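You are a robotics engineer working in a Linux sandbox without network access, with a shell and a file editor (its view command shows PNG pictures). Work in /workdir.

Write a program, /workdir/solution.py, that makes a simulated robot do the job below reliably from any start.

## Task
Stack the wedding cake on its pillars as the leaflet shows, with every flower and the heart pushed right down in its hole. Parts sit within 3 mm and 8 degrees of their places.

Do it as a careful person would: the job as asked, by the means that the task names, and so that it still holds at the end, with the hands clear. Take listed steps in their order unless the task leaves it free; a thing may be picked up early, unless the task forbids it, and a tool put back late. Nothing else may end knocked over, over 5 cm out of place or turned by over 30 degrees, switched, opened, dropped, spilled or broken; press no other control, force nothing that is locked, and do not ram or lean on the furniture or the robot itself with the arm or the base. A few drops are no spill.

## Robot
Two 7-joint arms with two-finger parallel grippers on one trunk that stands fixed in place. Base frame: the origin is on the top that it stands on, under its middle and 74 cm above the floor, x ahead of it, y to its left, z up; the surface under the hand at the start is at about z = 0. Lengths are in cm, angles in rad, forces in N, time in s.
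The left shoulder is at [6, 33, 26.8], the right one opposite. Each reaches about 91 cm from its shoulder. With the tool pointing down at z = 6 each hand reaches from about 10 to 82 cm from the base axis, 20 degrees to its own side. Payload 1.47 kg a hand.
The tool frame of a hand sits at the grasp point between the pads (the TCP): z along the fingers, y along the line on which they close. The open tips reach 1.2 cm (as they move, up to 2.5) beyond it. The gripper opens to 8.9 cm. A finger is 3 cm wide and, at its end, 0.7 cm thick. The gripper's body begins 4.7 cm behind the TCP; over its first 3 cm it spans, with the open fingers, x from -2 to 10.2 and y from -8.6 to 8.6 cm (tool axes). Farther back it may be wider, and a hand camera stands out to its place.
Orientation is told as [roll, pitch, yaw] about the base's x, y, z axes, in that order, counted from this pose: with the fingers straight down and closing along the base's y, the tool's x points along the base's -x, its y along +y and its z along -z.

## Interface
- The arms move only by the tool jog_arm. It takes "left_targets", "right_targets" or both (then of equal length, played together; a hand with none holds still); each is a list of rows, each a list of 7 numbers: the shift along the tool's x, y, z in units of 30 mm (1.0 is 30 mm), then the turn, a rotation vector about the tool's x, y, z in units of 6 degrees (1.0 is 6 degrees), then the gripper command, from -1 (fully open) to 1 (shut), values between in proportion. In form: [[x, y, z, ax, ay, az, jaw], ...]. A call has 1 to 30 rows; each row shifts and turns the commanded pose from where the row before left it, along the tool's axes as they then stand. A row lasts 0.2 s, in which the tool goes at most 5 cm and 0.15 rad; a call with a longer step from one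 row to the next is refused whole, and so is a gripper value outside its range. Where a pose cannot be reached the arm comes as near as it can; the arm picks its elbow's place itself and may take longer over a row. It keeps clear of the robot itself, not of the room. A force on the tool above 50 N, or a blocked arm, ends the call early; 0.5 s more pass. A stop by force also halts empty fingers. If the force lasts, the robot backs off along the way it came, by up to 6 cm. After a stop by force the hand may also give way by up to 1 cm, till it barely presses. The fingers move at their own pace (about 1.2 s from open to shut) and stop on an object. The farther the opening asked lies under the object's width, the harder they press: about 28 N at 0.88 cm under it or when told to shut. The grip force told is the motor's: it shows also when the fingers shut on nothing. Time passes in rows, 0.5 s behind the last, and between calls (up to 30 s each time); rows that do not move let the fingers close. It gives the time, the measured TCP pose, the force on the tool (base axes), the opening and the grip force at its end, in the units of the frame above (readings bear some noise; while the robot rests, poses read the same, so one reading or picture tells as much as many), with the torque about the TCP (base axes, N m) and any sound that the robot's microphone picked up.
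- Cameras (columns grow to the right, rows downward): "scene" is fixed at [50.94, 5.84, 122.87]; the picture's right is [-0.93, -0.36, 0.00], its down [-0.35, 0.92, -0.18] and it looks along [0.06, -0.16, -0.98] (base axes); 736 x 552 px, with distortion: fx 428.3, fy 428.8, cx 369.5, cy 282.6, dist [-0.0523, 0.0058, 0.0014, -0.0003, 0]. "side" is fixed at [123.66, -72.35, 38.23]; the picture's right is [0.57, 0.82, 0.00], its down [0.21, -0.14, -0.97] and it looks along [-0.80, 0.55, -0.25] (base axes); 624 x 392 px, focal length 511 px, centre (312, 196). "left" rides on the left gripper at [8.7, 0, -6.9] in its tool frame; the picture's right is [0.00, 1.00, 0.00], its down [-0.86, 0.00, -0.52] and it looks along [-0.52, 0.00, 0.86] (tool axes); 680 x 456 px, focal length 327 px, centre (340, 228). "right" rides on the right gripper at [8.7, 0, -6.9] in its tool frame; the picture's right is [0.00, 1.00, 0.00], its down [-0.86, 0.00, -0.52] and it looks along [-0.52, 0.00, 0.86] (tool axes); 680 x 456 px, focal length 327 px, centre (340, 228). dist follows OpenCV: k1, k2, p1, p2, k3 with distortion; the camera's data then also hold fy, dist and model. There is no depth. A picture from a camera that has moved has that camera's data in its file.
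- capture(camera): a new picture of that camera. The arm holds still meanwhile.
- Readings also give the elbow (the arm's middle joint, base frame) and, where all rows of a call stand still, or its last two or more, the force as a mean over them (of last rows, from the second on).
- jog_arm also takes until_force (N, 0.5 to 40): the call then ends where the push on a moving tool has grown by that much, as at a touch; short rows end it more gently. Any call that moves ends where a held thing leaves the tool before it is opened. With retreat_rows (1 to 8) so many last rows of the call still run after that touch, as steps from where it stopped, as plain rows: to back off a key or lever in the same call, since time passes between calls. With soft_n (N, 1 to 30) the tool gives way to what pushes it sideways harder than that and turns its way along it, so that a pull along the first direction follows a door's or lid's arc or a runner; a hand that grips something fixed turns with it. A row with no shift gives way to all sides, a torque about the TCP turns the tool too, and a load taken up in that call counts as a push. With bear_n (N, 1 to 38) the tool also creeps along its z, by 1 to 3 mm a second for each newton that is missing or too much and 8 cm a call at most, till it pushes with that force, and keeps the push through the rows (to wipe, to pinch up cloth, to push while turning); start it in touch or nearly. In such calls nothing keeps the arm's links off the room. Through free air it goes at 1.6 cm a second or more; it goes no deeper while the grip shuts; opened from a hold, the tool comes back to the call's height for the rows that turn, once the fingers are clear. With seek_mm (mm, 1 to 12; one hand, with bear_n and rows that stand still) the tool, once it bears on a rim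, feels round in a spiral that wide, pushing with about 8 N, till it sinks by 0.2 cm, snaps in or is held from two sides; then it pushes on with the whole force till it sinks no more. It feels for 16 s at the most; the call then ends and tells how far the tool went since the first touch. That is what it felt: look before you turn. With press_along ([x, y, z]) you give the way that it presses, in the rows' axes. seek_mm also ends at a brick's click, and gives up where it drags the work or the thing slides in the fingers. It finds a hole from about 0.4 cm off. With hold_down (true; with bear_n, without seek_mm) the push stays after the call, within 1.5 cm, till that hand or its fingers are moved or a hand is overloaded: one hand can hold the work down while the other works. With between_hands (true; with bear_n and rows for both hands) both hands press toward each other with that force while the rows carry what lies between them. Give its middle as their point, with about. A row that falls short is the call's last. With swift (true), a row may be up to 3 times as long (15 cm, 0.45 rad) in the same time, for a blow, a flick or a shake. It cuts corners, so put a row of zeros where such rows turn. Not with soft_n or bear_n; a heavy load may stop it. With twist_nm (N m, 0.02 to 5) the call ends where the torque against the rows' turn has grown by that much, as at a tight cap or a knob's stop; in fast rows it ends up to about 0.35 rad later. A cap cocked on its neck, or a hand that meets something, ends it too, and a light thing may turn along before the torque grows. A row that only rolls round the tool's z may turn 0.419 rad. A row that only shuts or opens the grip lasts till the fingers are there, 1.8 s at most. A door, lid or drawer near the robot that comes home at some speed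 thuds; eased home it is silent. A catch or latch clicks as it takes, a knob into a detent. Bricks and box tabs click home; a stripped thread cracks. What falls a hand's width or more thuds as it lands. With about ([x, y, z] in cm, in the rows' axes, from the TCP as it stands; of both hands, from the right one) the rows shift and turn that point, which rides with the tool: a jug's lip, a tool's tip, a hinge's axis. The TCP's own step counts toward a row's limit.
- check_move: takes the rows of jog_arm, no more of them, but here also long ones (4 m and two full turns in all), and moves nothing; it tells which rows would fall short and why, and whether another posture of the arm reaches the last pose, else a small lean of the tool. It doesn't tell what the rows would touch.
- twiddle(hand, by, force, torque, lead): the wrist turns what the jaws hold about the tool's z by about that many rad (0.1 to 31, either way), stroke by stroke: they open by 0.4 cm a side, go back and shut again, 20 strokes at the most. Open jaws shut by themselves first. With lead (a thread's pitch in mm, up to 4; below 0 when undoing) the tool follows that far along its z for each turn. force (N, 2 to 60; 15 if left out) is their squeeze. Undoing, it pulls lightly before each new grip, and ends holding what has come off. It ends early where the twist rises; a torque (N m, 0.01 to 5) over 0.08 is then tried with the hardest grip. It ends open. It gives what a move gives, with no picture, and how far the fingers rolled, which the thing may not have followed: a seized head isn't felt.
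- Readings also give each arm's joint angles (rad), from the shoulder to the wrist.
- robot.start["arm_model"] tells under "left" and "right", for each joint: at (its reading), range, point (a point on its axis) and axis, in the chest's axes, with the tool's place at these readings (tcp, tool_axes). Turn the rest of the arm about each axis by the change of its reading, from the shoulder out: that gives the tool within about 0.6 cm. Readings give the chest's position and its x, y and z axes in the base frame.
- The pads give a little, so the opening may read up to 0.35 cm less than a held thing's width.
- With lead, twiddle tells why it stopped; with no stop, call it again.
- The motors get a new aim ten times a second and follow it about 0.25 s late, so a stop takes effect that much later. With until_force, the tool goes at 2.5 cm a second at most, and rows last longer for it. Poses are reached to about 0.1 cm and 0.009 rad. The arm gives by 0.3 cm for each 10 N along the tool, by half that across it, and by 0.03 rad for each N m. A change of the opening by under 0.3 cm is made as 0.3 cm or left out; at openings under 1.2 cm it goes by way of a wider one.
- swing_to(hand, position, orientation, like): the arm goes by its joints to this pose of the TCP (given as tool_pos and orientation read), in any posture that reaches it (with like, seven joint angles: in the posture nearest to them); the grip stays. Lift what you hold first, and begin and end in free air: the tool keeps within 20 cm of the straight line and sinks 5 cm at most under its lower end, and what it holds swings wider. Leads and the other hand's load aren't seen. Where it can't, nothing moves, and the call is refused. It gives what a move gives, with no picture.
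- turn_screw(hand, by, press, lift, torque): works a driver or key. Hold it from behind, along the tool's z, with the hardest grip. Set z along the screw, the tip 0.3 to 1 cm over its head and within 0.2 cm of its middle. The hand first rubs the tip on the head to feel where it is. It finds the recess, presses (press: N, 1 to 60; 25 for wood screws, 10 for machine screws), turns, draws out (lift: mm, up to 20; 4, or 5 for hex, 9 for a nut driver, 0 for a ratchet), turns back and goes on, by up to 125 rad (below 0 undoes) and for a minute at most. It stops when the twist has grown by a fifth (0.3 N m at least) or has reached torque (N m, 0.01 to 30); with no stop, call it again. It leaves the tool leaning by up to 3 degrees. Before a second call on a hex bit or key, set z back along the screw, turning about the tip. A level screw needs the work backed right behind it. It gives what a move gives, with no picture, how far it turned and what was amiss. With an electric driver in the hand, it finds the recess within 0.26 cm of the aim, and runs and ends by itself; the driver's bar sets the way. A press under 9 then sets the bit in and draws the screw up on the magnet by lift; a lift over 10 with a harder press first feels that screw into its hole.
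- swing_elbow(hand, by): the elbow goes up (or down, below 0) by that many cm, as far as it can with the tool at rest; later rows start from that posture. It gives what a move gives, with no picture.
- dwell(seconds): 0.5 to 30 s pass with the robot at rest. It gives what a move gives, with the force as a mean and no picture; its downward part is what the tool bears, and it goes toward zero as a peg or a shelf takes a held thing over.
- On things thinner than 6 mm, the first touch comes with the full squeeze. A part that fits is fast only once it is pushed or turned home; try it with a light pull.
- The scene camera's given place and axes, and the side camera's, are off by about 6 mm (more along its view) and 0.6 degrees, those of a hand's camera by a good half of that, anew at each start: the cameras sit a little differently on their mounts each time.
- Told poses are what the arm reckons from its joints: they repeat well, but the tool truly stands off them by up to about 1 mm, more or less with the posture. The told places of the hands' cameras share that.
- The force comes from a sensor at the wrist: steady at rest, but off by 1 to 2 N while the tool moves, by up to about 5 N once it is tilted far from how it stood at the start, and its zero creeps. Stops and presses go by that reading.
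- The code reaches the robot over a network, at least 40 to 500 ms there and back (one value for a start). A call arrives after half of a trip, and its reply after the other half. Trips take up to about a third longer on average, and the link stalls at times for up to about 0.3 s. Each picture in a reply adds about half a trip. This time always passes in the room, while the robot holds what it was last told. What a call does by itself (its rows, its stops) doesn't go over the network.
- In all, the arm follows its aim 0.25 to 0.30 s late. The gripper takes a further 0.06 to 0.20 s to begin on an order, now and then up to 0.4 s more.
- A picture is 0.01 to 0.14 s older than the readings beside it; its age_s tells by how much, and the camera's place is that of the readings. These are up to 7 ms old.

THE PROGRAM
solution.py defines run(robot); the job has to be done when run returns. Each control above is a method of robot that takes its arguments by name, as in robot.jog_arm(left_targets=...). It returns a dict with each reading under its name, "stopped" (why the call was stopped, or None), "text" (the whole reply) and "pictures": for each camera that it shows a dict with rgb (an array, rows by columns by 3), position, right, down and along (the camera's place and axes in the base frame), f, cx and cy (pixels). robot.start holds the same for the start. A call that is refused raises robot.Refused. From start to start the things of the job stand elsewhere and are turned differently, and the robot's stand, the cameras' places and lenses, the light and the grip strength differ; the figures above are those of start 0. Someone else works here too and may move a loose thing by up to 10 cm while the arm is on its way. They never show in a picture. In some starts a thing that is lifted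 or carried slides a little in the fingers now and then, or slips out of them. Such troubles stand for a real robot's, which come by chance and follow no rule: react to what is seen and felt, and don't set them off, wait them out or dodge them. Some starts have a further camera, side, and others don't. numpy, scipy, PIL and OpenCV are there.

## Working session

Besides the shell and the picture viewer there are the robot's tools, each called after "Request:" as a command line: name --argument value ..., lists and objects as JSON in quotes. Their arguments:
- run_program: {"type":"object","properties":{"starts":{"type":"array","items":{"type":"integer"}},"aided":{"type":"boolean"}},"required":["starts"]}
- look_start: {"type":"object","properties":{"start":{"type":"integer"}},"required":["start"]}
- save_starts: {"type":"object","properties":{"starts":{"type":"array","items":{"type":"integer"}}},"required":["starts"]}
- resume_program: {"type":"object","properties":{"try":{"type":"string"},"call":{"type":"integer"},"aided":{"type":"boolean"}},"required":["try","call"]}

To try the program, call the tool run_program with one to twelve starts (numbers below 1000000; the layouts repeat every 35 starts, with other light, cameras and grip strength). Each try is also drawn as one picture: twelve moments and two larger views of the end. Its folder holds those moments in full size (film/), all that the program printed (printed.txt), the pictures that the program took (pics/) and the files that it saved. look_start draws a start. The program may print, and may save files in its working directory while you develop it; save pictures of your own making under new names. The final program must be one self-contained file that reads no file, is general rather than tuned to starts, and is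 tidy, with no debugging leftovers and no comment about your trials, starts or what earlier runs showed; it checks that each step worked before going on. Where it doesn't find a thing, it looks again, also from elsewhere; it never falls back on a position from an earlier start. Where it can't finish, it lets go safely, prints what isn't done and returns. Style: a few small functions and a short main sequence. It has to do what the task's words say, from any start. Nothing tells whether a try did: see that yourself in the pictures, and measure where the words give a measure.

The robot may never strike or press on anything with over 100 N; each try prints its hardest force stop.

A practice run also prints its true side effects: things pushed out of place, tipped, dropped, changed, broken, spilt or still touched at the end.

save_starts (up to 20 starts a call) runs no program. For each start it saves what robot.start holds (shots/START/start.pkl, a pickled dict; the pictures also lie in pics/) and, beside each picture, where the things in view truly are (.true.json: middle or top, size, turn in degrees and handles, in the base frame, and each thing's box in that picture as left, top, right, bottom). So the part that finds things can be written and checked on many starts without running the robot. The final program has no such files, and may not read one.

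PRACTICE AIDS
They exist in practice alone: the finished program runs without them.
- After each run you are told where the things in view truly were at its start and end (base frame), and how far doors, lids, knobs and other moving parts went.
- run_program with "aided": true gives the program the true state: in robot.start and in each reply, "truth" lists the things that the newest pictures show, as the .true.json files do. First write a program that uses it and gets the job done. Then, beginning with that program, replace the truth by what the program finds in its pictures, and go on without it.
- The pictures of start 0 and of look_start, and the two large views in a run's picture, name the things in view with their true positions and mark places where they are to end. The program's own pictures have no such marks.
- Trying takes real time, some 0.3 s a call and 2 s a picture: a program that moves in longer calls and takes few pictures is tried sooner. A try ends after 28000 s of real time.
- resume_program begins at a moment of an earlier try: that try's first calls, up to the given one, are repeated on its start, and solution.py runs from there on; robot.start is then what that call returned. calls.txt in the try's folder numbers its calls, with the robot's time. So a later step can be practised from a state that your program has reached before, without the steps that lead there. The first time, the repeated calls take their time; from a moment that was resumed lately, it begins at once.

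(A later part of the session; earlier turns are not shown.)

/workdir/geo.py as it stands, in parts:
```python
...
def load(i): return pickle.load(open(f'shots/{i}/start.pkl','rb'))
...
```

```bash
cd /workdir && cat geo.py montage.py dev/meas1.py; cat runs/006_start0/calls.txt; ls runs/006_start0/pics; cat runs/006_start0/printed.txt
```

```text
import numpy as np,cv2,pickle,json,glob
def project(p,P):
    P=np.asarray(P,float)
    d=P-np.asarray(p['position'])
    z=d@np.asarray(p['along']);x=d@np.asarray(p['right'])/z;y=d@np.asarray(p['down'])/z
    if p.get('dist') is not None:
        k1,k2,p1,p2,k3=p['dist'];r2=x*x+y*y;g=1+k1*r2+k2*r2*r2+k3*r2**3
        x,y=x*g+2*p1*x*y+p2*(r2+2*x*x),y*g+p1*(r2+2*y*y)+2*p2*x*y
    return np.stack([p['cx']+p['f']*x,p['cy']+p.get('fy',p['f'])*y],-1)
def ortho(p,x0,x1,y0,y1,z,res):
    X,Y=np.meshgrid(np.arange(x0,x1,res),np.arange(y1,y0,-res))
    uv=project(p,np.stack([X,Y,np.full_like(X,z)],-1)).astype(np.float32)
    return cv2.remap(p['rgb'],uv[...,0],uv[...,1],cv2.INTER_CUBIC)
def load(i): return pickle.load(open(f'shots/{i}/start.pkl','rb'))
def truth(i):
    T={}
    for f in glob.glob(f'shots/{i}/pics/*.true.json'):
        for t in json.load(open(f))['things']:
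            T[(t['name'],tuple(t['centre']))]=t
    return list(T.values())
def loadpic(f):
    p=json.load(open(f.replace('.png','.json')))
    for k in ('position','right','down','along','dist'):
        if k in p: p[k]=np.array(p[k])
    p['rgb']=cv2.imread(f)[...,::-1].copy();return p
def rays(p,uv):
    uv=np.asarray(uv,float)
    x=(uv[...,0]-p['cx'])/p['f'];y=(uv[...,1]-p['cy'])/p.get('fy',p['f'])
    return x[...,None]*p['right']+y[...,None]*p['down']+p['along']
def onplane(p,uv,z):
    d=rays(p,uv);return p['position']+d*((z-p['position'][2])/d[...,2])[...,None]
import sys,cv2,numpy as np
def montage(files,cols,scale,out,labels=None):
    ims=[]
    for i,f in enumerate(files):
        im=cv2.imread(f) if isinstance(f,str) else f
        if im is None: continue
        im=cv2.resize(im,None,fx=scale,fy=scale,interpolation=cv2.INTER_AREA if scale<1 else cv2.INTER_CUBIC)
        cv2.putText(im,str(labels[i] if labels else (f[-30:] if isinstance(f,str) else i)),(3,14),0,0.45,(0,0,255),1)
        ims.append(im)
    H=max(i.shape[0] for i in ims);W=max(i.shape[1] for i in ims)
    rows=(len(ims)+cols-1)//cols
    M=np.zeros((rows*H,cols*W,3),np.uint8)
    for k,im in enumerate(ims):
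        M[k//cols*H:k//cols*H+im.shape[0],k%cols*W:k%cols*W+im.shape[1]]=im
    cv2.imwrite(out,M)
if __name__=='__main__':
    montage(sys.argv[4:],int(sys.argv[1]),float(sys.argv[2]),sys.argv[3])
import sys;sys.path.insert(0,'.')
from geo import *
from scipy.optimize import least_squares
from scipy.spatial.transform import Rotation as Rot
from scipy.ndimage import map_coordinates
def circ(P):
    A=np.c_[2*P[:,:2],np.ones(len(P))];s=np.linalg.lstsq(A,(P[:,:2]**2).sum(1),rcond=None)[0]
    return s[:2],np.sqrt(s[2]+s[:2]@s[:2])
def holes(p,c,z,R):
    g=p['rgb'].astype(np.float32).mean(2)
    bg=cv2.morphologyEx(g,cv2.MORPH_CLOSE,np.ones((45,45)))
    n,l,st,ce=cv2.connectedComponentsWithStats((g<.7*bg).astype(np.uint8))
    out=[]
    for i in range(1,n):
        P=onplane(p,ce[i],z)
        if np.linalg.norm(P[:2]-c)>R or st[i,4]<15: continue
        r0=np.sqrt(st[i,4]/np.pi)
        a=np.linspace(0,2*np.pi,32,endpoint=False);rr=np.arange(r0*.4,r0*1.5+2,.1)
        U=ce[i][0]+np.cos(a)[:,None]*rr;V=ce[i][1]+np.sin(a)[:,None]*rr
        pr=map_coordinates(cv2.GaussianBlur(g,(0,0),.7),[V,U],order=3)
        k=np.argmax(np.gradient(pr,axis=1),1)
        e=np.c_[U[range(32),k],V[range(32),k]]
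        cc,r=circ(onplane(p,e,z));out.append((cc,r,project(p,[*cc,z])))
    return out
d='runs/004_start0/pics/'
obs=[]
for n,c,z,R in [('015',(47.6,-6.6),8.7,9),('018',(47.6,-6.6),8.7,9),('021',(47.6,-6.6),8.7,9),('023',(47.6,-6.6),8.7,9),('037',(24.1,8),10.9,6.5),('039',(24.3,28.3),10.2,4.2)]:
    p=loadpic(d+n+'_right.png');H=holes(p,np.array(c),z,R)
    C=np.mean([h[0] for h in H],0)
    print(n,C.round(2),sorted([(round(float(np.degrees(np.arctan2(*(h[0]-C)[::-1]))),1),round(float(np.linalg.norm(h[0]-C)),3),round(2*float(h[1]),3)) for h in H]))
    obs.append((p,sorted(H,key=lambda h:np.arctan2(*(h[0]-C)[::-1]))))
def corr(p,x):
    R=np.c_[p['right'],p['down'],p['along']];R2=R@Rot.from_rotvec(x[3:6]).as_matrix()
    return dict(p,position=p['position']+R@x[:3],right=R2[:,0],down=R2[:,1],along=R2[:,2])
def res(x):
    P=np.c_[x[6:18].reshape(6,2),np.full(6,x[18])]
    return np.concatenate([(project(corr(p,x),P)-[h[2] for h in H]).ravel() for p,H in obs[:4]]+[x[:3]/.4*.2,x[3:6]/.006*.2])
x0=np.r_[np.zeros(6),np.ravel([h[0] for h in obs[0][1]]),8.7]
s=least_squares(res,x0);x=s.x;print(x[:3],np.degrees(x[3:6]),x[18],s.fun.round(1))
P=x[6:18].reshape(6,2);C=P.mean(0);print(C,np.linalg.norm(P-C,axis=1),np.degrees(np.arctan2(*(P-C).T[::-1])))
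pickle.dump(x[:6],open('tmp/corr0.pkl','wb'))
for n,c,z,R in [('015',(47.6,-6.6),8.7,9),('037',(24.1,8),10.9,6.5),('039',(24.3,28.3),10.2,4.2)]:
    p=corr(loadpic(d+n+'_right.png'),x);H=holes(p,np.array(c),z,R)
    C=np.mean([h[0] for h in H],0)
    print(n,C.round(2),sorted([(round(float(np.degrees(np.arctan2(*(h[0]-C)[::-1]))),1),round(float(np.linalg.norm(h[0]-C)),3),round(2*float(h[1]),3)) for h in H]))
from montage import montage
ims=[]
for n in ('026','028','033'):
    p=corr(loadpic(d+n+'_right.png'),x);ims.append(ortho(p,45,85,-48,-8,3.6,.06)[...,::-1].copy())
montage(ims,3,1,'tmp/m1.png')
1 3.4 s swing_to
2 7.5 s swing_to
3 8.9 s swing_to
4 10.2 s jog_arm
5 11.6 s jog_arm
6 13.2 s jog_arm
7 14.7 s jog_arm
8 16.5 s jog_arm
9 19.2 s jog_arm
10 20.5 s jog_arm
11 21.5 s jog_arm
12 25.9 s jog_arm
13 27.3 s jog_arm
14 28.7 s jog_arm
15 31.2 s swing_to
16 33.3 s jog_arm
17 34.7 s jog_arm
18 36.0 s jog_arm
19 37.4 s jog_arm
20 39.1 s jog_arm
21 41.9 s jog_arm
22 43.3 s jog_arm
23 44.2 s jog_arm
24 48.8 s jog_arm
25 49.9 s jog_arm
26 51.3 s jog_arm
27 53.1 s swing_to
28 54.5 s jog_arm
29 55.8 s jog_arm
30 57.8 s jog_arm
31 59.4 s jog_arm
32 61.1 s jog_arm
33 64.8 s jog_arm
34 66.2 s jog_arm
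35 67.2 s jog_arm
36 71.7 s jog_arm
37 72.9 s jog_arm
38 74.2 s jog_arm
39 76.5 s swing_to
40 78.8 s swing_to
41 79.0 s check_move
42 81.3 s jog_arm
43 81.6 s capture
44 81.9 s capture
45 82.2 s capture
46 83.9 s jog_arm
47 84.9 s jog_arm
48 85.8 s jog_arm
49 86.8 s jog_arm
50 87.8 s jog_arm
51 88.7 s jog_arm
52 89.9 s jog_arm
53 91.2 s jog_arm
54 92.4 s jog_arm
55 94.0 s jog_arm
56 94.2 s capture
57 94.5 s capture
58 94.8 s capture
59 95.2 s check_move
60 97.7 s jog_arm
61 97.9 s check_move
62 100.2 s jog_arm
63 100.4 s check_move
64 102.6 s jog_arm
65 102.8 s check_move
66 105.0 s jog_arm
67 105.2 s capture
68 105.5 s capture
69 105.9 s capture
70 106.2 s capture
71 108.3 s jog_arm
72 108.5 s capture
73 109.8 s jog_arm
74 110.9 s jog_arm
75 112.1 s jog_arm
76 113.2 s jog_arm
77 114.2 s jog_arm
78 115.9 s jog_arm
79 118.3 s jog_arm
80 118.5 s capture
81 118.8 s capture
000_left.json
000_left.png
000_right.json
000_right.png
000_scene.json
000_scene.png
000_side.json
000_side.png
056_left.json
056_left.png
057_right.json
057_right.png
058_side.json
058_side.png
071_left.json
071_left.png
072_right.json
072_right.png
073_side.json
073_side.png
084_left.json
084_left.png
085_right.json
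085_right.png
087_side.json
087_side.png
088_scene.json
088_scene.png
090_left.json
090_left.png
100_left.json
100_left.png
101_side.json
101_side.png
left swing [35 40 35] [34.94, 40.03, 35.01] None q [-0.227, -0.609, -0.009, 2.234, -0.003, 1.515, -0.23]
right swing [ 50 -25  32] [50.04, -25.05, 32.0] None q [0.232, -0.11, -0.049, 1.897, -0.01, 1.353, 0.187]
right swing [ 57.  -32.1  23.8] [57.02, -32.05, 23.82] None q [0.007, 0.131, 0.014, 1.854, -0.005, 1.159, 0.019]
right go [ 57.  -32.1  17.5] err [ 0.   -0.01 -0.02] [ 0.2 -0.2  0. ] F [0.1, 0.2, 0.3] gap 3.25 None q [0.005, 0.183, 0.012, 1.976, 0.0, 0.979, 0.017]
right go [ 57.  -32.1  13.5] err [-0.01 -0.04 -0.03] [ 0.   0.3 -0. ] F [0.1, 0.2, 0.3] gap 3.25 None q [0.007, 0.243, 0.01, 2.016, -0.003, 0.887, 0.019]
right go [ 56.99 -32.14  13.47] err [-0.01 -0.01  0.01] [-0.  -0.1 -0. ] F [0.0, 0.0, 0.4] gap 2.24 None q [0.007, 0.243, 0.01, 2.018, -0.003, 0.887, 0.021]
right go [ 57.  -32.1  16.5] err [-0.01 -0.01  0.06] [ 0.   0.2 -0. ] F [0.1, 0.1, -0.6] gap 2.24 None q [0.007, 0.199, 0.01, 1.981, -0.003, 0.965, 0.019]
right go [ 57.  -32.1  28.8] err [-0.07  0.01 -0.06] [0.2 0.  0. ] F [0.1, 0.1, -0.5] gap 2.24 None q [0.005, 0.103, 0.01, 1.745, 0.002, 1.292, 0.017]
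right go [ 43.54 -10.94  28.8 ] err [ 0.04  0.13 -0.14] [-0.3 -0.2 -0.2] F [0.0, 0.0, 0.1] gap 2.24 None q [0.244, -0.148, 0.272, 2.026, 0.037, 1.257, 0.506]
right go [ 43.54 -10.94  21.8 ] err [ 0.02 -0.   -0.05] [-0.3 -0.1 -0.2] F [-0.1, 0.2, -0.3] gap 2.24 None q [0.246, -0.105, 0.279, 2.183, 0.026, 1.058, 0.513]
right go [ 43.54 -10.94  21.8 ] err [ 0.03 -0.09  0.04] [0.2 0.  0.3] F [-0.1, 0.3, -0.3] gap 2.24 None q [0.244, -0.106, 0.274, 2.183, 0.037, 1.059, 0.494]
right go [ 43.54 -10.94  13.1 ] err [ 0.04 -0.05  0.8 ] [ 0.2 -0.  -0.2] F [0.0, 0.4, 0.9] gap 2.24 stopped in row 18 (right hand): the force on the tool changed by as much as was asked; the commanded pose now lies on the row's line, as far along as the tool got q [0.246, 0.009, 0.283, 2.307, 0.002, 0.824, 0.531]
right go [ 43.58 -10.99  13.9 ] err [ 0.    0.   -0.01] [0. 0. 0.] F [-0.1, 0.2, 0.1] gap 3.25 None q [0.246, 0.009, 0.283, 2.307, 0.0, 0.826, 0.531]
right go [ 43.54 -10.94  21.8 ] err [-0.03  0.04  0.  ] [-0.3 -0.   0.3] F [0.1, 0.5, -0.5] gap 3.25 None q [0.248, -0.103, 0.279, 2.182, 0.026, 1.063, 0.506]
right swing [ 61.2 -36.3  23.8] [61.22, -36.14, 23.83] None q [-0.059, 0.274, 0.002, 1.667, 0.003, 1.203, -0.061]
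right go [ 61.2 -36.3  17.5] err [ 0.   -0.19 -0.06] [-0.2 -0.   0.1] F [0.1, 0.3, -0.1] gap 3.25 None q [-0.059, 0.323, -0.002, 1.784, -0.003, 1.035, -0.061]
right go [ 61.2 -36.3  13.5] err [-0.07  0.04  0.01] [-0.2 -0.   0.1] F [0.1, 0.1, 0.2] gap 3.25 None q [-0.056, 0.368, -0.002, 1.838, -0.005, 0.935, -0.058]
right go [ 61.13 -36.26  13.51] err [ 0.02 -0.05  0.04] [ 0.2  0.  -0.2] F [0.1, 0.4, 0.3] gap 2.24 None q [-0.059, 0.368, 0.0, 1.836, 0.0, 0.937, -0.059]
right go [ 61.2 -36.3  16.5] err [-0.03  0.03  0.03] [-0.1  0.1 -0.1] F [0.0, 0.1, -0.5] gap 2.24 None q [-0.058, 0.333, -0.002, 1.796, 0.0, 1.014, -0.058]
right go [ 61.2 -36.3  28.8] err [-0.02 -0.02 -0.05] [ 0.   0.1 -0.1] F [0.0, 0.2, -0.5] gap 2.24 None q [-0.058, 0.26, -0.002, 1.541, 0.0, 1.342, -0.059]
right go [53.42 -7.83 28.8 ] err [ 0.07 -0.03  0.03] [-0.1  0.1 -0.1] F [-0.2, 0.1, -0.2] gap 2.24 None q [0.293, 0.208, 0.22, 1.614, -0.047, 1.325, 0.522]
right go [53.42 -7.83 21.8 ] err [-0.02 -0.02 -0.03] [-0.  -0.2 -0. ] F [-0.2, 0.3, -0.2] gap 2.24 None q [0.291, 0.232, 0.216, 1.789, -0.056, 1.124, 0.527]
right go [53.42 -7.83 21.8 ] err [-0.04 -0.02 -0.01] [-0.  -0.2 -0. ] F [-0.2, 0.2, -0.2] gap 2.24 None q [0.291, 0.232, 0.216, 1.787, -0.056, 1.126, 0.527]
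right go [53.42 -7.83 13.1 ] err [0.02 0.03 0.82] [0.4 0.1 0.5] F [0.0, -0.2, 1.0] gap 2.24 stopped in row 18 (right hand): the force on the tool changed by as much as was asked; the commanded pose now lies on the row's line, as far along as the tool got q [0.295, 0.321, 0.209, 1.901, -0.073, 0.925, 0.531]
right go [53.44 -7.8  13.92] err [-0.01  0.   -0.01] [ 0.  -0.  -0.1] F [0.3, 0.0, 0.1] gap 3.25 None q [0.295, 0.321, 0.209, 1.902, -0.073, 0.925, 0.531]
right go [53.42 -7.83 21.8 ] err [-0.08  0.08 -0.03] [-0.1  0.  -0.1] F [0.0, 0.3, -0.2] gap 3.25 None q [0.297, 0.236, 0.215, 1.782, -0.058, 1.131, 0.531]
right swing [ 65.5 -40.6  23.8] [65.5, -40.7, 23.81] None q [-0.133, 0.45, 0.007, 1.41, -0.003, 1.285, -0.127]
right go [ 65.5 -40.6  17.5] err [0.01 0.1  0.05] [-0.  -0.1 -0. ] F [-0.1, 0.1, 0.4] gap 3.25 None q [-0.131, 0.48, 0.007, 1.546, -0.003, 1.114, -0.124]
right go [ 65.5 -40.6  13.5] err [ 0.03 -0.02  0.01] [-0.  -0.1 -0. ] F [0.1, 0.3, 0.1] gap 3.25 None q [-0.131, 0.522, 0.005, 1.6, -0.002, 1.016, -0.126]
right go [ 65.53 -40.62  13.51] err [ 0.    0.02 -0.03] [0. 0. 0.] F [0.0, 0.4, 0.1] gap 2.24 None q [-0.131, 0.522, 0.005, 1.6, -0.002, 1.016, -0.126]
right go [ 65.5 -40.6  16.5] err [-0.02  0.01  0.  ] [-0.  -0.1 -0. ] F [0.0, 0.0, -0.6] gap 2.24 None q [-0.131, 0.489, 0.005, 1.564, -0.002, 1.087, -0.126]
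right go [ 65.5 -40.6  28.8] err [ 0.01  0.   -0.04] [0.1 0.1 0. ] F [0.2, 0.2, -0.7] gap 2.24 None q [-0.131, 0.447, 0.003, 1.276, -0.002, 1.421, -0.127]
right go [45.79 -0.83 28.8 ] err [ 0.08  0.03 -0.02] [0.  0.  0.1] F [0.0, 0.5, -0.5] gap 2.24 None q [0.361, 0.122, 0.34, 1.73, -0.042, 1.297, 0.71]
right go [45.79 -0.83 21.8 ] err [ 0.02 -0.07 -0.02] [ 0.1 -0.1  0.1] F [0.0, 0.1, -0.5] gap 2.24 None q [0.363, 0.154, 0.335, 1.895, -0.058, 1.1, 0.719]
right go [45.79 -0.83 21.8 ] err [-0.05  0.01  0.02] [-0.  -0.1 -0. ] F [0.1, 0.1, -0.4] gap 2.24 None q [0.363, 0.154, 0.337, 1.892, -0.058, 1.103, 0.721]
right go [45.79 -0.83 13.1 ] err [ 0.01 -0.02  0.79] [ 0.1 -0.1 -0. ] F [0.3, 0.0, 0.5] gap 2.24 stopped in row 18 (right hand): the force on the tool changed by as much as was asked; the commanded pose now lies on the row's line, as far along as the tool got q [0.375, 0.25, 0.323, 2.011, -0.101, 0.894, 0.75]
right go [45.8  -0.85 13.89] err [-0.09 -0.02  0.  ] [0. 0. 0.] F [0.1, 0.1, -0.1] gap 3.25 None q [0.374, 0.248, 0.323, 2.014, -0.099, 0.892, 0.75]
right go [45.79 -0.83 21.8 ] err [0.03 0.05 0.06] [-0.4 -0.   0.1] F [0.2, 0.4, 0.0] gap 3.25 None q [0.37, 0.161, 0.333, 1.881, -0.065, 1.114, 0.726]
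PILLARS DONE
right swing [15.6 -0.4 16. ] [15.61, -0.46, 16.02] None q [1.312, -0.545, 0.044, 2.838, -0.269, 0.595, 0.773]
left swing [32.5 16.4 15.7] [32.45, 16.48, 15.68] None q [0.262, -0.258, 0.01, 2.541, 0.469, 1.159, 0.803]
every row is in reach
  l err [ 0.08 -0.   -0.02] [-0.2 -0.1  0.1] F [0.0, -0.3, 0.4] q [0.29 0.06 0.04 2.62 0.63 0.79 0.59]
  r err [-0.02 -0.1  -0.  ] [ 0.2  0.  -0.2] F [0.0, 0.3, 0.1] q [ 0.81 -0.07  0.38  2.85 -0.99  0.11  1.37]
out 0.6
  l err [ 0.02 -0.05  0.01] [ 0.4 -0.1 -0.4] F [0.0, -0.1, 0.0] q [0.3  0.05 0.05 2.63 0.63 0.78 0.61]
  r err [ 0.05 -0.   -0.04] [-0.4 -0.1  0.5] F [0.0, 0.0, 0.2] q [ 0.8  -0.04  0.37  2.82 -0.97  0.13  1.34]
out 0.3
  l err [-0.01  0.01 -0.01] [-0.2  0.2  0.1] F [0.0, -0.1, 0.4] q [0.3  0.05 0.05 2.64 0.65 0.79 0.6 ]
  r err [-0.05  0.05 -0.04] [ 0.2  0.  -0.1] F [0.0, 0.1, 0.2] q [ 0.8  -0.03  0.37  2.81 -1.    0.12  1.37]
out 0.15
  l err [0.04 0.01 0.  ] [-0.1 -0.2  0.1] F [0.0, -0.1, 0.3] q [0.3  0.04 0.06 2.64 0.65 0.78 0.6 ]
  r err [0.05 0.02 0.08] [ 0.1 -0.1 -0.1] F [0.0, 0.1, 0.1] q [ 0.8  -0.04  0.37  2.81 -0.98  0.12  1.35]
out 0
  l err [-0.04  0.04  0.01] [ 0.4 -0.1 -0.3] F [0.2, -0.1, 0.3] q [0.31 0.04 0.06 2.64 0.64 0.78 0.61]
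  r err [-0.06 -0.06 -0.03] [ 0.1 -0.1 -0.1] F [-0.2, 0.1, 0.1] q [ 0.79 -0.03  0.37  2.81 -1.    0.12  1.37]
out -0.1
  l err [-0.01 -0.    0.  ] [-0.2  0.2  0.2] F [-0.1, 0.0, 0.3] q [0.31 0.05 0.06 2.64 0.66 0.78 0.6 ]
  r err [ 0.04  0.05 -0.06] [-0.1  0.5 -0.1] F [0.0, 0.2, 0.2] q [ 0.8  -0.02  0.37  2.8  -0.96  0.12  1.32]
out -0.2
  l err [ 0.1  -0.05  0.  ] [-0.2  0.2  0.1] F [-0.3, -0.2, 0.2] q [0.31 0.05 0.06 2.64 0.66 0.78 0.61]
  r err [-0.03 -0.05  0.06] [ 0.2  0.  -0.1] F [0.0, 0.1, -0.1] q [ 0.79 -0.03  0.37  2.8  -0.99  0.13  1.35]
dz 0.3
  l err [-0.04  0.08 -0.04] [ 0.  -0.3  0.3] F [0.7, 0.1, -1.2] q [0.31 0.03 0.06 2.65 0.65 0.78 0.61]
  r err [-0.07 -0.07 -0.06] [-0.6 -0.1 -0. ] F [-0.5, -0.7, -1.1] q [ 0.81 -0.04  0.37  2.81 -0.92  0.14  1.29]
dz 0.6
  l err [0.07 0.02 0.05] [-0.  -0.5 -0.1] F [2.8, 3.0, -2.0] q [0.31 0.02 0.06 2.65 0.64 0.79 0.62]
  r err [ 0.   -0.09 -0.12] [0.2 0.2 0.1] F [-2.7, -3.1, -2.0] q [ 0.81 -0.05  0.36  2.82 -0.89  0.12  1.26]
dz 1
  l err [ 0.05  0.03 -0.05] [ 0.   0.3 -0.4] F [2.5, 3.9, -2.0] q [0.31 0.02 0.06 2.64 0.63 0.81 0.63]
  r err [-0.03 -0.06  0.09] [0.2 0.  0. ] F [-2.4, -3.4, -2.1] q [ 0.84 -0.08  0.36  2.83 -0.79  0.13  1.18]
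dz 2
  l err [-0.01  0.02  0.05] [ 0.   0.1 -0. ] F [3.7, 5.3, -1.8] q [ 0.3  -0.02  0.06  2.64  0.61  0.84  0.66]
  r err [-0.05 -0.11 -0.22] [-0.   0.   0.1] F [-3.6, -5.2, -2.3] q [ 0.89 -0.12  0.33  2.85 -0.65  0.15  1.07]
every row is in reach
  l err [ 0.07  0.11 -0.11] [ 0.1 -0.1 -0.1] F [4.2, 7.4, -2.3] q [ 0.27 -0.31  0.04  2.55  0.48  1.19  0.85]
  r err [-0.02  0.09  0.08] [-0.3 -0.1 -0.1] F [-4.8, -7.4, -1.8] q [ 1.23 -0.51  0.1   2.76 -0.2   0.63  0.69]
every row is in reach
  l err [0.05 0.09 0.  ] [0.1 0.2 0.1] F [3.4, 6.1, -1.5] q [ 0.29 -0.    0.08  2.23  0.48  1.18  0.89]
  r err [-0.07  0.03 -0.06] [ 0.2  0.2 -0.2] F [-4.1, -5.4, -2.2] q [ 1.12 -0.58 -0.09  2.82 -0.23  0.6   0.45]
every row is in reach
  l err [ 0.02  0.14 -0.11] [ 0.5 -0.2  0.1] F [4.4, 6.4, -2.0] q [0.32 0.29 0.09 1.87 0.44 1.23 0.96]
  r err [0.01 0.04 0.11] [-0.   0.2  0.1] F [-4.5, -6.1, -1.9] q [ 1.02 -0.55 -0.28  2.79 -0.27  0.58  0.21]
every row is in reach
  l err [0.07 0.11 0.03] [-0.2  0.1  0.2] F [3.9, 6.0, -1.6] q [0.34 0.62 0.1  1.36 0.39 1.38 1.03]
  r err [0.   0.03 0.04] [ 0.3 -0.2  0. ] F [-3.8, -5.7, -2.0] q [ 1.   -0.44 -0.52  2.69 -0.27  0.54 -0.02]
z 15.8
  l err [0.08 0.03 0.03] [ 0.1 -0.2 -0.3] F [4.9, 6.5, -1.6] q [0.35 0.64 0.1  1.38 0.39 1.35 1.02]
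  r err [0.01 0.04 0.04] [-0.2  0.  -0.2] F [-4.7, -6.1, -2.4] q [ 1.   -0.39 -0.52  2.7  -0.26  0.48 -0.02]
z 15.4
  l err [0.04 0.11 0.06] [ 0.1 -0.   0.3] F [6.0, 7.2, -1.3] q [0.35 0.64 0.1  1.39 0.39 1.34 1.02]
  r err [ 0.    0.01 -0.05] [-0.3  0.1 -0. ] F [-5.7, -6.9, -2.0] q [ 1.   -0.38 -0.53  2.71 -0.26  0.47 -0.03]
z 15.1
  l err [ 0.03  0.03 -0.02] [-0.2  0.1  0. ] F [5.6, 7.1, -1.5] q [0.35 0.65 0.1  1.39 0.39 1.33 1.01]
  r err [-0.01 -0.    0.09] [0.  0.1 0.1] F [-5.6, -7.0, -1.8] q [ 1.   -0.37 -0.54  2.72 -0.25  0.46 -0.04]
z 14.8
  l err [ 0.05 -0.02  0.03] [-0.2  0.  -0.1] F [5.9, 7.6, -1.4] q [0.35 0.65 0.11 1.4  0.4  1.32 1.01]
  r err [-0.02 -0.07 -0.07] [ 0.1 -0.3  0. ] F [-5.9, -7.5, -1.7] q [ 1.   -0.36 -0.54  2.73 -0.26  0.43 -0.04]
z 14.5
  l err [ 0.04  0.05 -0.01] [ 0.6 -0.1  0.1] F [6.2, 8.6, -0.6] q [0.35 0.65 0.1  1.4  0.39 1.32 1.02]
  r err [0.02 0.02 0.05] [-0.   0.1 -0. ] F [-6.3, -8.6, -0.1] q [ 1.01 -0.35 -0.55  2.72 -0.25  0.43 -0.04]
z 14.3
  l err [ 0.1  -0.02  0.11] [-0.3  0.2 -0.1] F [6.7, 8.2, 0.1] q [0.34 0.66 0.11 1.4  0.4  1.32 1.  ]
  r err [0.05 0.04 0.2 ] [ 0.1 -0.3 -0.3] F [-7.2, -8.3, 2.9] q [ 1.   -0.35 -0.54  2.73 -0.25  0.42 -0.04]
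z 14.1
  l err [-0.12 -0.15  0.05] [-0.2  0.1  0.4] F [6.2, 5.7, 0.4] q [0.35 0.65 0.11 1.42 0.4  1.3  1.01]
  r err [-0.01  0.04 -0.09] [ 0.2 -0.1  0.4] F [-4.7, -3.9, -1.1] q [ 1.01 -0.34 -0.55  2.73 -0.24  0.4  -0.06]
  l err [-0.43 -0.6  -0.11] [-0.3  0.2 -0.3] F [0.0, 0.0, 0.4] q [0.33 0.69 0.1  1.35 0.39 1.34 0.99]
  r err [0.17 0.27 0.21] [ 0.2 -0.2  0.4] F [0.2, 0.2, 0.2] q [ 0.96 -0.42 -0.52  2.79 -0.29  0.43 -0.04]
```

View /workdir/start0/pics/000_scene.png

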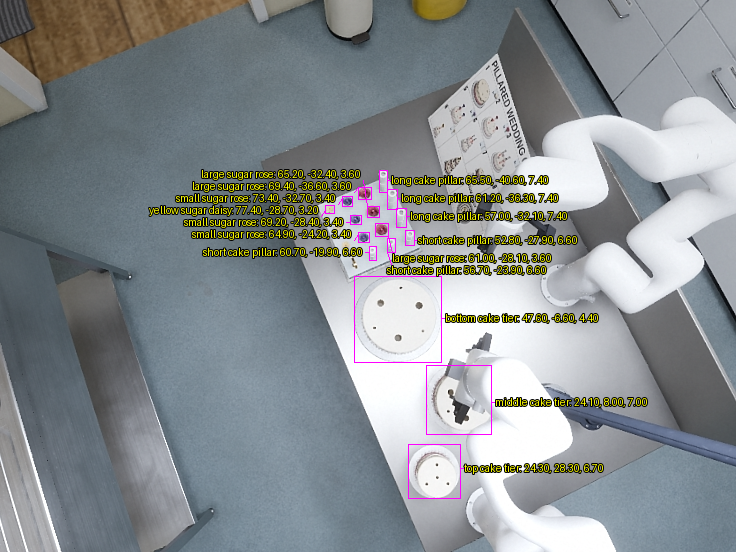

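```bash
cd /workdir && d=runs/006_start0/pics; python3 montage.py 3 0.9 tmp/m.png $d/056_left.png $d/057_right.png $d/058_side.png $d/071_left.png $d/072_right.png $d/073_side.png $d/084_left.png $d/085_right.png $d/087_side.png $d/090_left.png $d/100_left.png $d/101_side.png; ls tmp runs runs/*/ | head -80
```

```text
runs:
003_start0
004_start0
005_start0
006_start0

runs/003_start0/:
calls.txt
film
film.png
pics
printed.txt
solution.py

runs/004_start0/:
calls.txt
film
film.png
pics
printed.txt
solution.py

runs/005_start0/:
calls.txt
film
film.png
pics
printed.txt
solution.py

runs/006_start0/:
calls.txt
film
film.png
pics
printed.txt
solution.py

tmp:
corr0.pkl
m.png
m1.png
m2.png
m3.png
```

View /workdir/tmp/m.png

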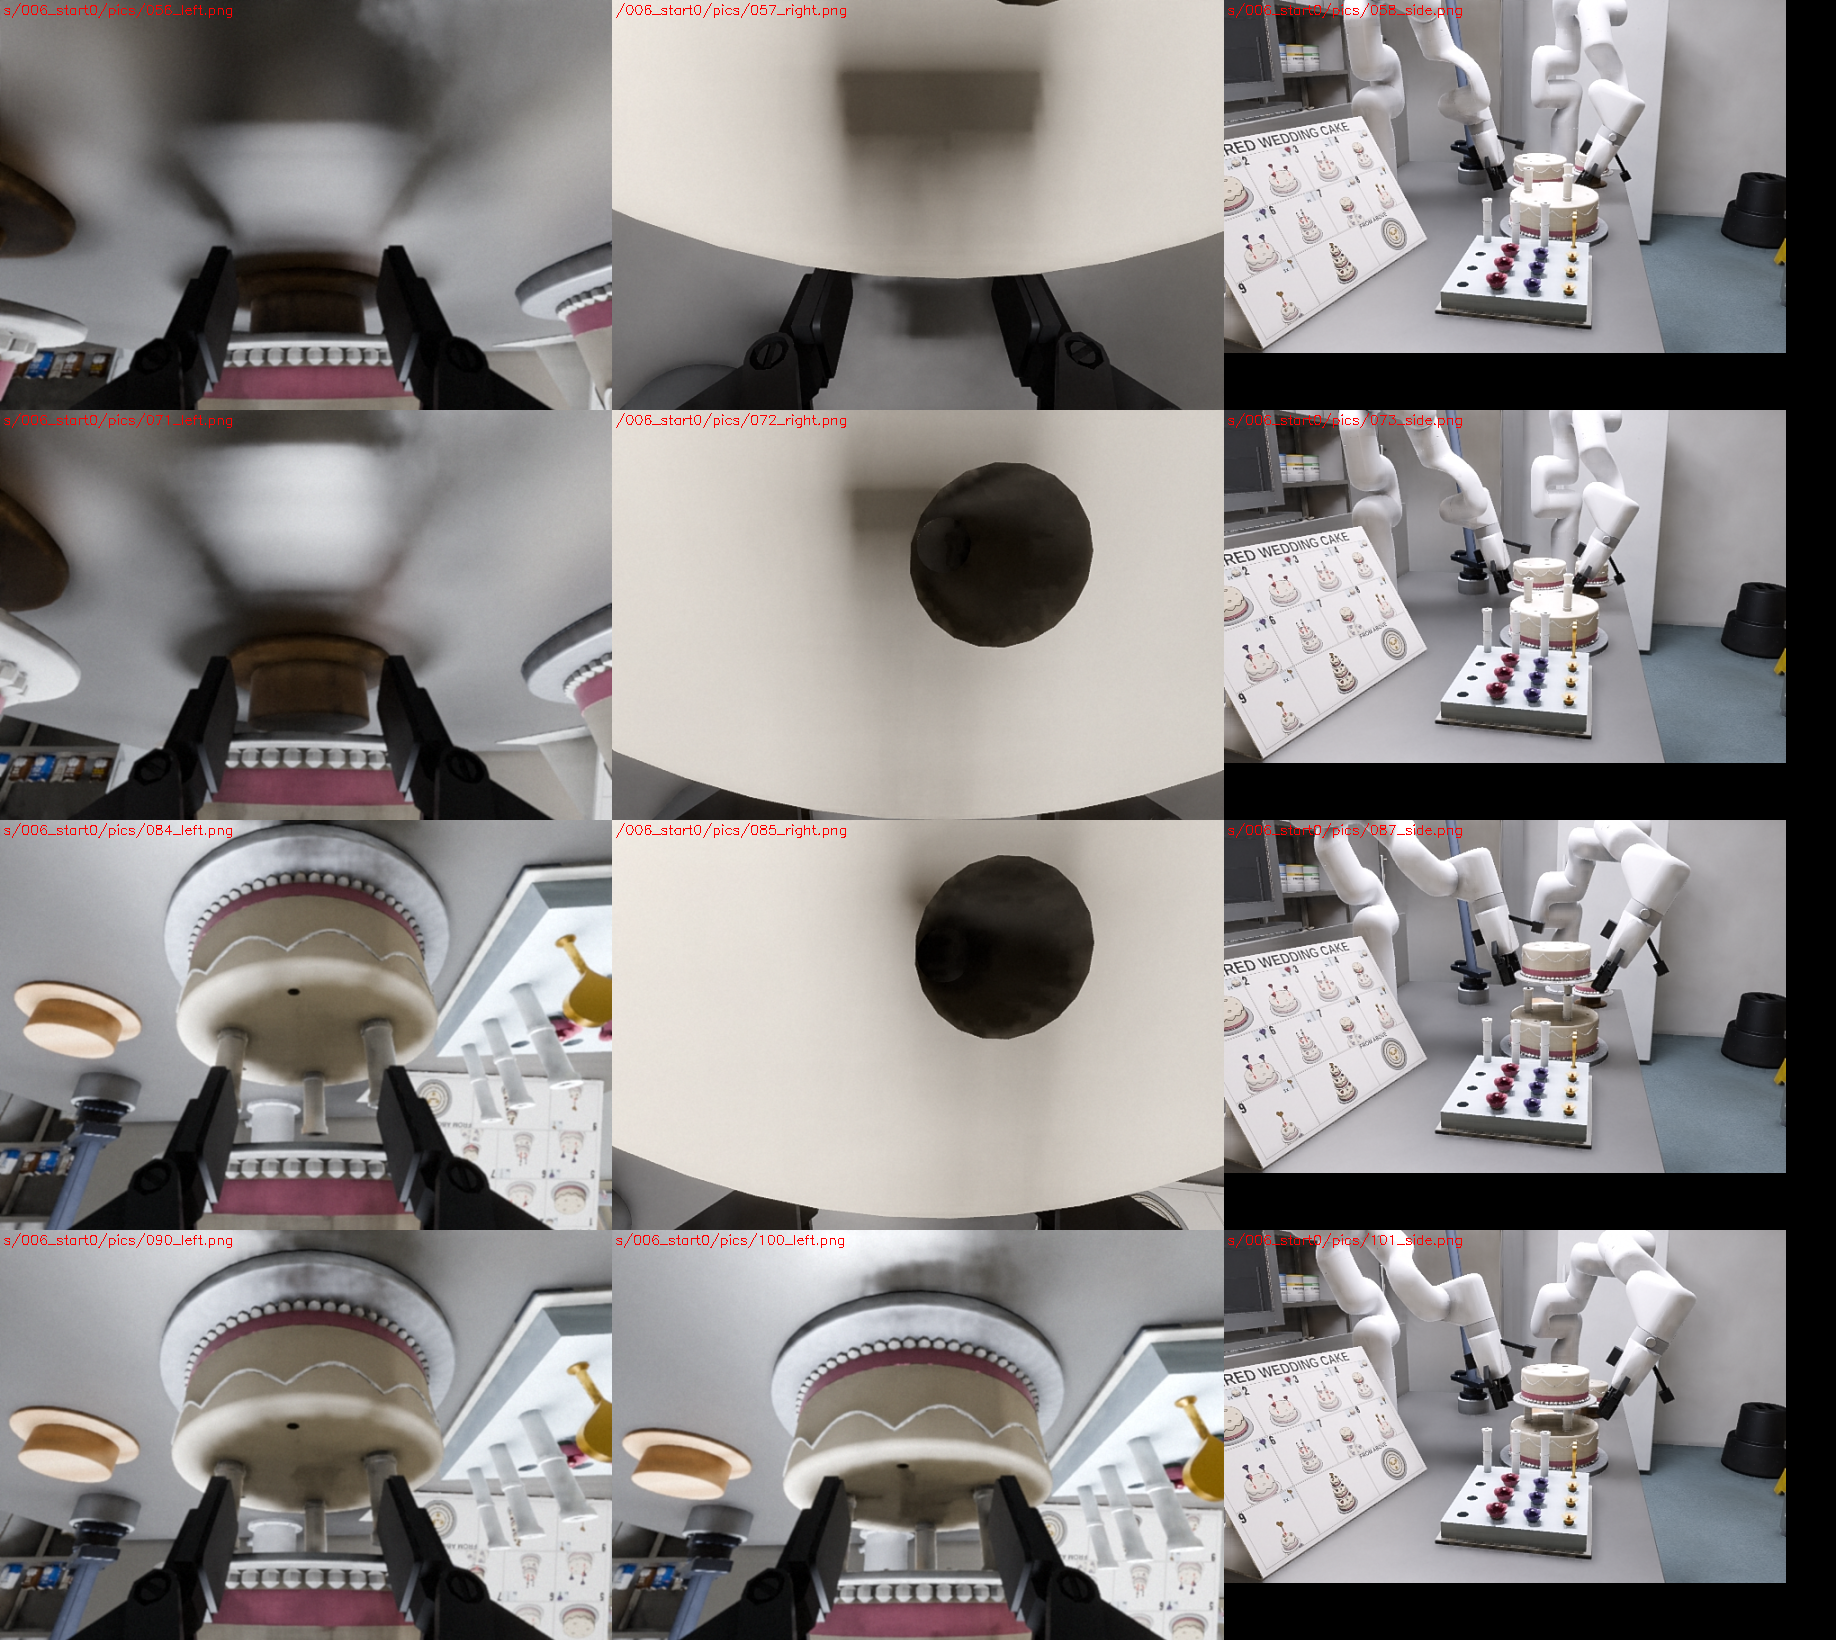

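```bash
cd /workdir && ls runs/003_start0/pics runs/004_start0/pics runs/005_start0/pics | grep png | tr '\n' ' '; d=runs/004_start0/pics; python3 montage.py 3 1 tmp/m.png $d/015_right.png $d/026_right.png $d/028_right.png $d/033_right.png $d/037_right.png $d/039_right.png; python3 -c "
import pickle
s=pickle.load(open('shots/0/start.pkl','rb'))
print(s.keys());print(s['arm_model']['right']); print({k:v for k,v in s['pictures']['right'].items() if k!='rgb'})
for i in range(40):
    s=pickle.load(open(f'shots/{i}/start.pkl','rb'));p=s['pictures']['right'];q=s['pictures']['left']
    print(i,p['rgb'].shape[:2],round(p['f']),p.get('dist') is not None,round(q['f']),end=' | ')
"
```

```text
000_left.png 000_right.png 000_scene.png 000_side.png 007_right.png 009_right.png 012_right.png 014_right.png 017_right.png 020_right.png 022_right.png 000_left.png 000_right.png 000_scene.png 000_side.png 015_right.png 018_right.png 021_right.png 023_right.png 026_right.png 028_right.png 030_right.png 033_right.png 037_right.png 039_right.png 042_right.png 045_right.png 046_side.png 047_scene.png 000_left.png 000_right.png 000_scene.png 000_side.png 008_right.png 016_right.png 018_left.png 021_right.png 029_right.png 034_right.png 043_right.png 044_left.png 047_right.png 054_right.png 059_right.png 068_right.png 069_left.png 074_right.png 082_right.png 086_right.png 095_right.png 096_left.png 101_right.png 109_right.png 114_right.png 122_right.png 123_left.png 127_right.png 134_right.png dict_keys(['stopped', 'text', 't', 'left_tool_pos', 'left_orientation', 'left_contact_force', 'left_moment', 'left_finger_gap', 'left_finger_force', 'left_joint angles', 'left_elbow', 'right_tool_pos', 'right_orientation', 'right_contact_force', 'right_moment', 'right_finger_gap', 'right_finger_force', 'right_joint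 angles', 'right_elbow', 'chest position', 'chest axes', 'pictures', 'arm_model'])
{'at': [1.07303, -0.79849, -0.61017, 2.24484, -0.4222, 1.59366, -2.53335], 'range': [[-3.05433, 3.05433], [-2.02458, 2.05949], [-3.05433, 3.05433], [-0.05236, 3.15905], [-3.05433, 3.05433], [-1.65806, 3.10669], [-3.05433, 3.05433]], 'point': [[6.0, -33.0, 0.0], [6.0, -33.0, 0.0], [-4.02, -51.44, 20.45], [0.06, -50.24, 23.53], [29.83, -33.36, 31.39], [29.83, -33.36, 31.39], [36.06, -29.01, 21.69]], 'axis': [[0.0, 0.0, 1.0], [-0.8787, 0.4774, 0.0], [-0.342, -0.6294, 0.6978], [-0.5292, 0.7426, 0.4105], [0.8201, 0.5717, 0.0231], [-0.5719, 0.8203, 0.0008], [-0.0002, 0.0009, -1.0]], 'slides': [False, False, False, False, False, False, False], 'tcp': [36.06, -29.0, 6.71], 'tool_axes': [[-1.0, -0.0006, 0.0002], [-0.0006, 1.0, 0.0009], [-0.0002, 0.0009, -1.0]]}
{'position': array([ 27.37, -28.97,  40.38]), 'right': array([-0.0016,  1.    ,  0.0021]), 'down': array([8.561e-01, 2.000e-04, 5.167e-01]), 'along': array([ 0.5167,  0.0026, -0.8561]), 'f': 327.3, 'cx': 340.0, 'cy': 228.0, 'age_s': 0.022}
0 (456, 680) 327 False 327 | 1 (456, 680) 327 False 327 | 2 (456, 680) 327 False 327 | 3 (456, 680) 327 False 327 | 4 (456, 680) 327 False 327 | 5 (456, 680) 327 False 327 | 6 (456, 680) 327 False 327 | 7 (456, 680) 327 False 327 | 8 (456, 680) 327 False 327 | 9 (456, 680) 327 False 327 | 10 (456, 680) 327 False 327 | 11 (456, 680) 327 False 327 | 12 (456, 680) 327 False 327 | 13 (456, 680) 327 False 327 | 14 (456, 680) 327 False 327 | 15 (456, 680) 327 False 327 | 16 (456, 680) 327 False 327 | 17 (456, 680) 327 False 327 | 18 (456, 680) 327 False 327 | 19 (456, 680) 327 False 327 | 20 (456, 680) 327 False 327 | 21 (456, 680) 327 False 327 | 22 (456, 680) 327 False 327 | 23 (456, 680) 327 False 327 | 24 (456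, 680) 327 False 327 | 25 (456, 680) 327 False 327 | 26 (456, 680) 327 False 327 | 27 (456, 680) 327 False 327 | 28 (456, 680) 327 False 327 | 29 (456, 680) 327 False 327 | 30 (456, 680) 327 False 327 | 31 (456, 680) 327 False 327 | 32 (456, 680) 327 False 327 | 33 (456, 680) 327 False 327 | 34 (456, 680) 327 False 327 | 35 (456, 680) 327 False 327 | 36 (456, 680) 327 False 327 | 37 (456, 680) 327 False 327 | 38 (456, 680) 327 False 327 | 39 (456, 680) 327 False 327 | 
```

View /workdir/tmp/m.png

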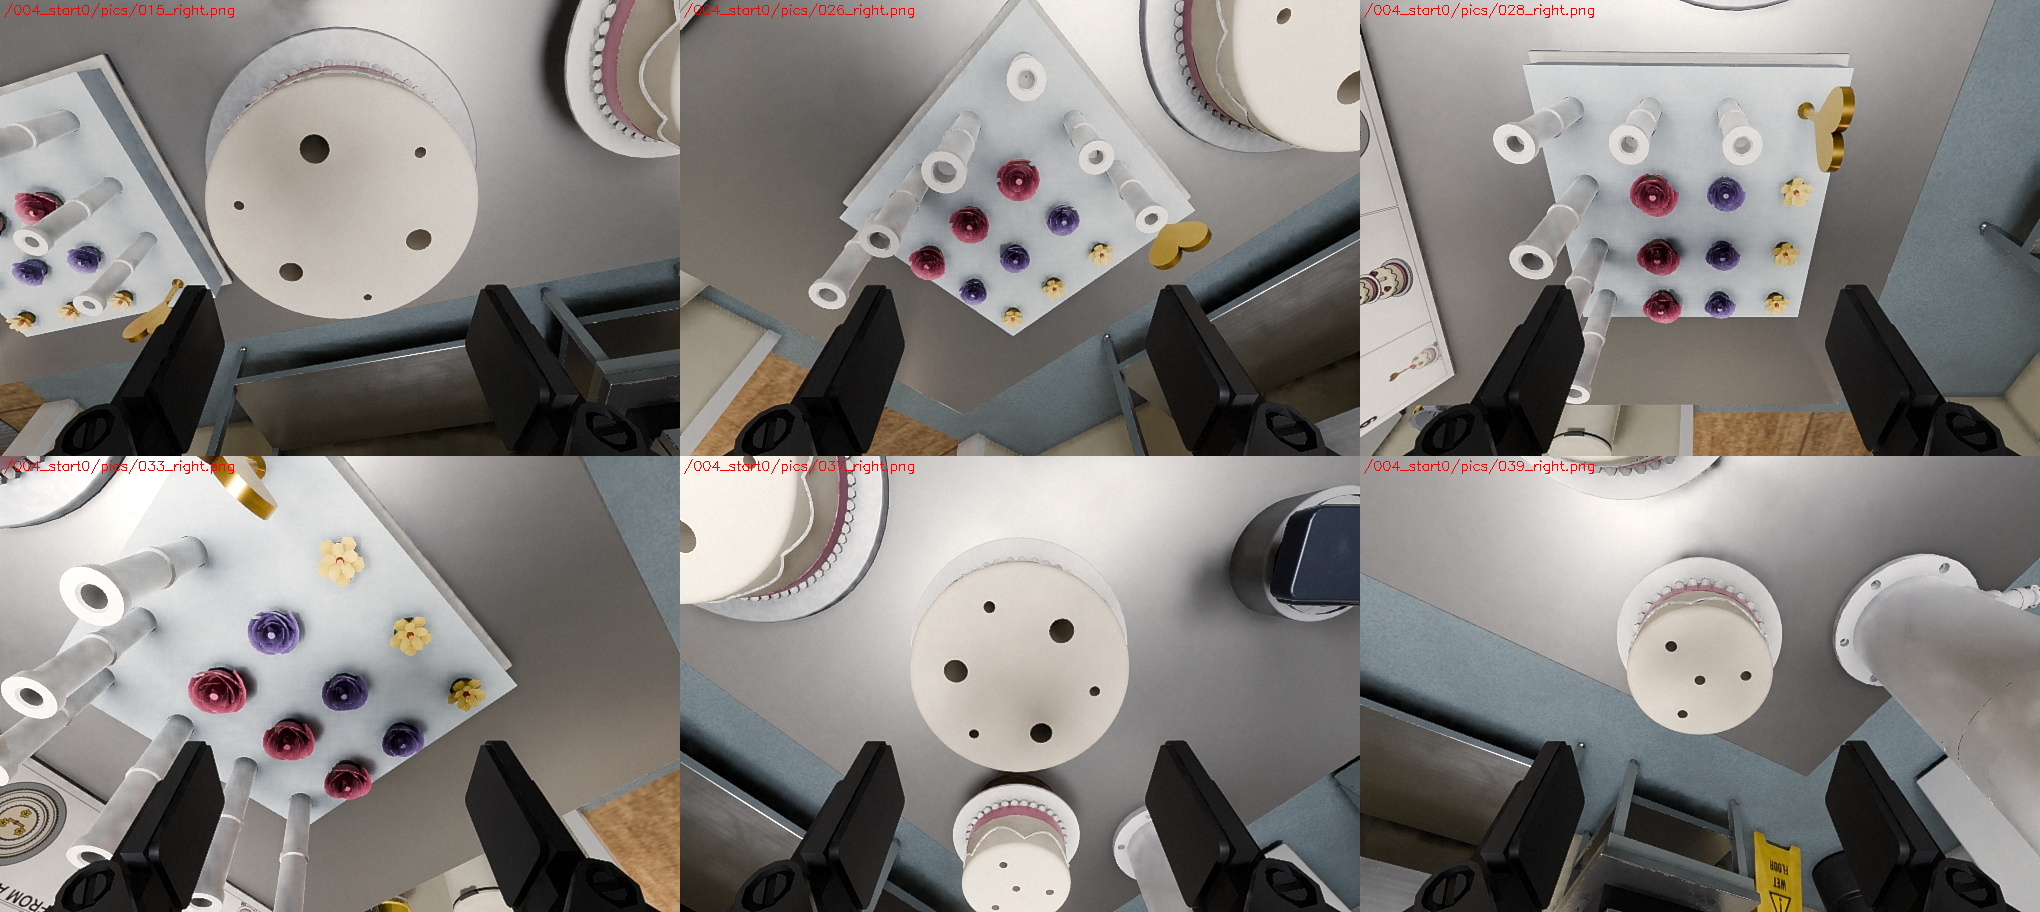

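```bash
cd /workdir && d=runs/005_start0/pics; python3 montage.py 3 1 tmp/m.png $d/016_right.png $d/018_left.png $d/021_right.png $d/043_right.png $d/044_left.png $d/068_right.png $d/095_right.png $d/096_left.png $d/101_right.png
```

```text
(no output)
```

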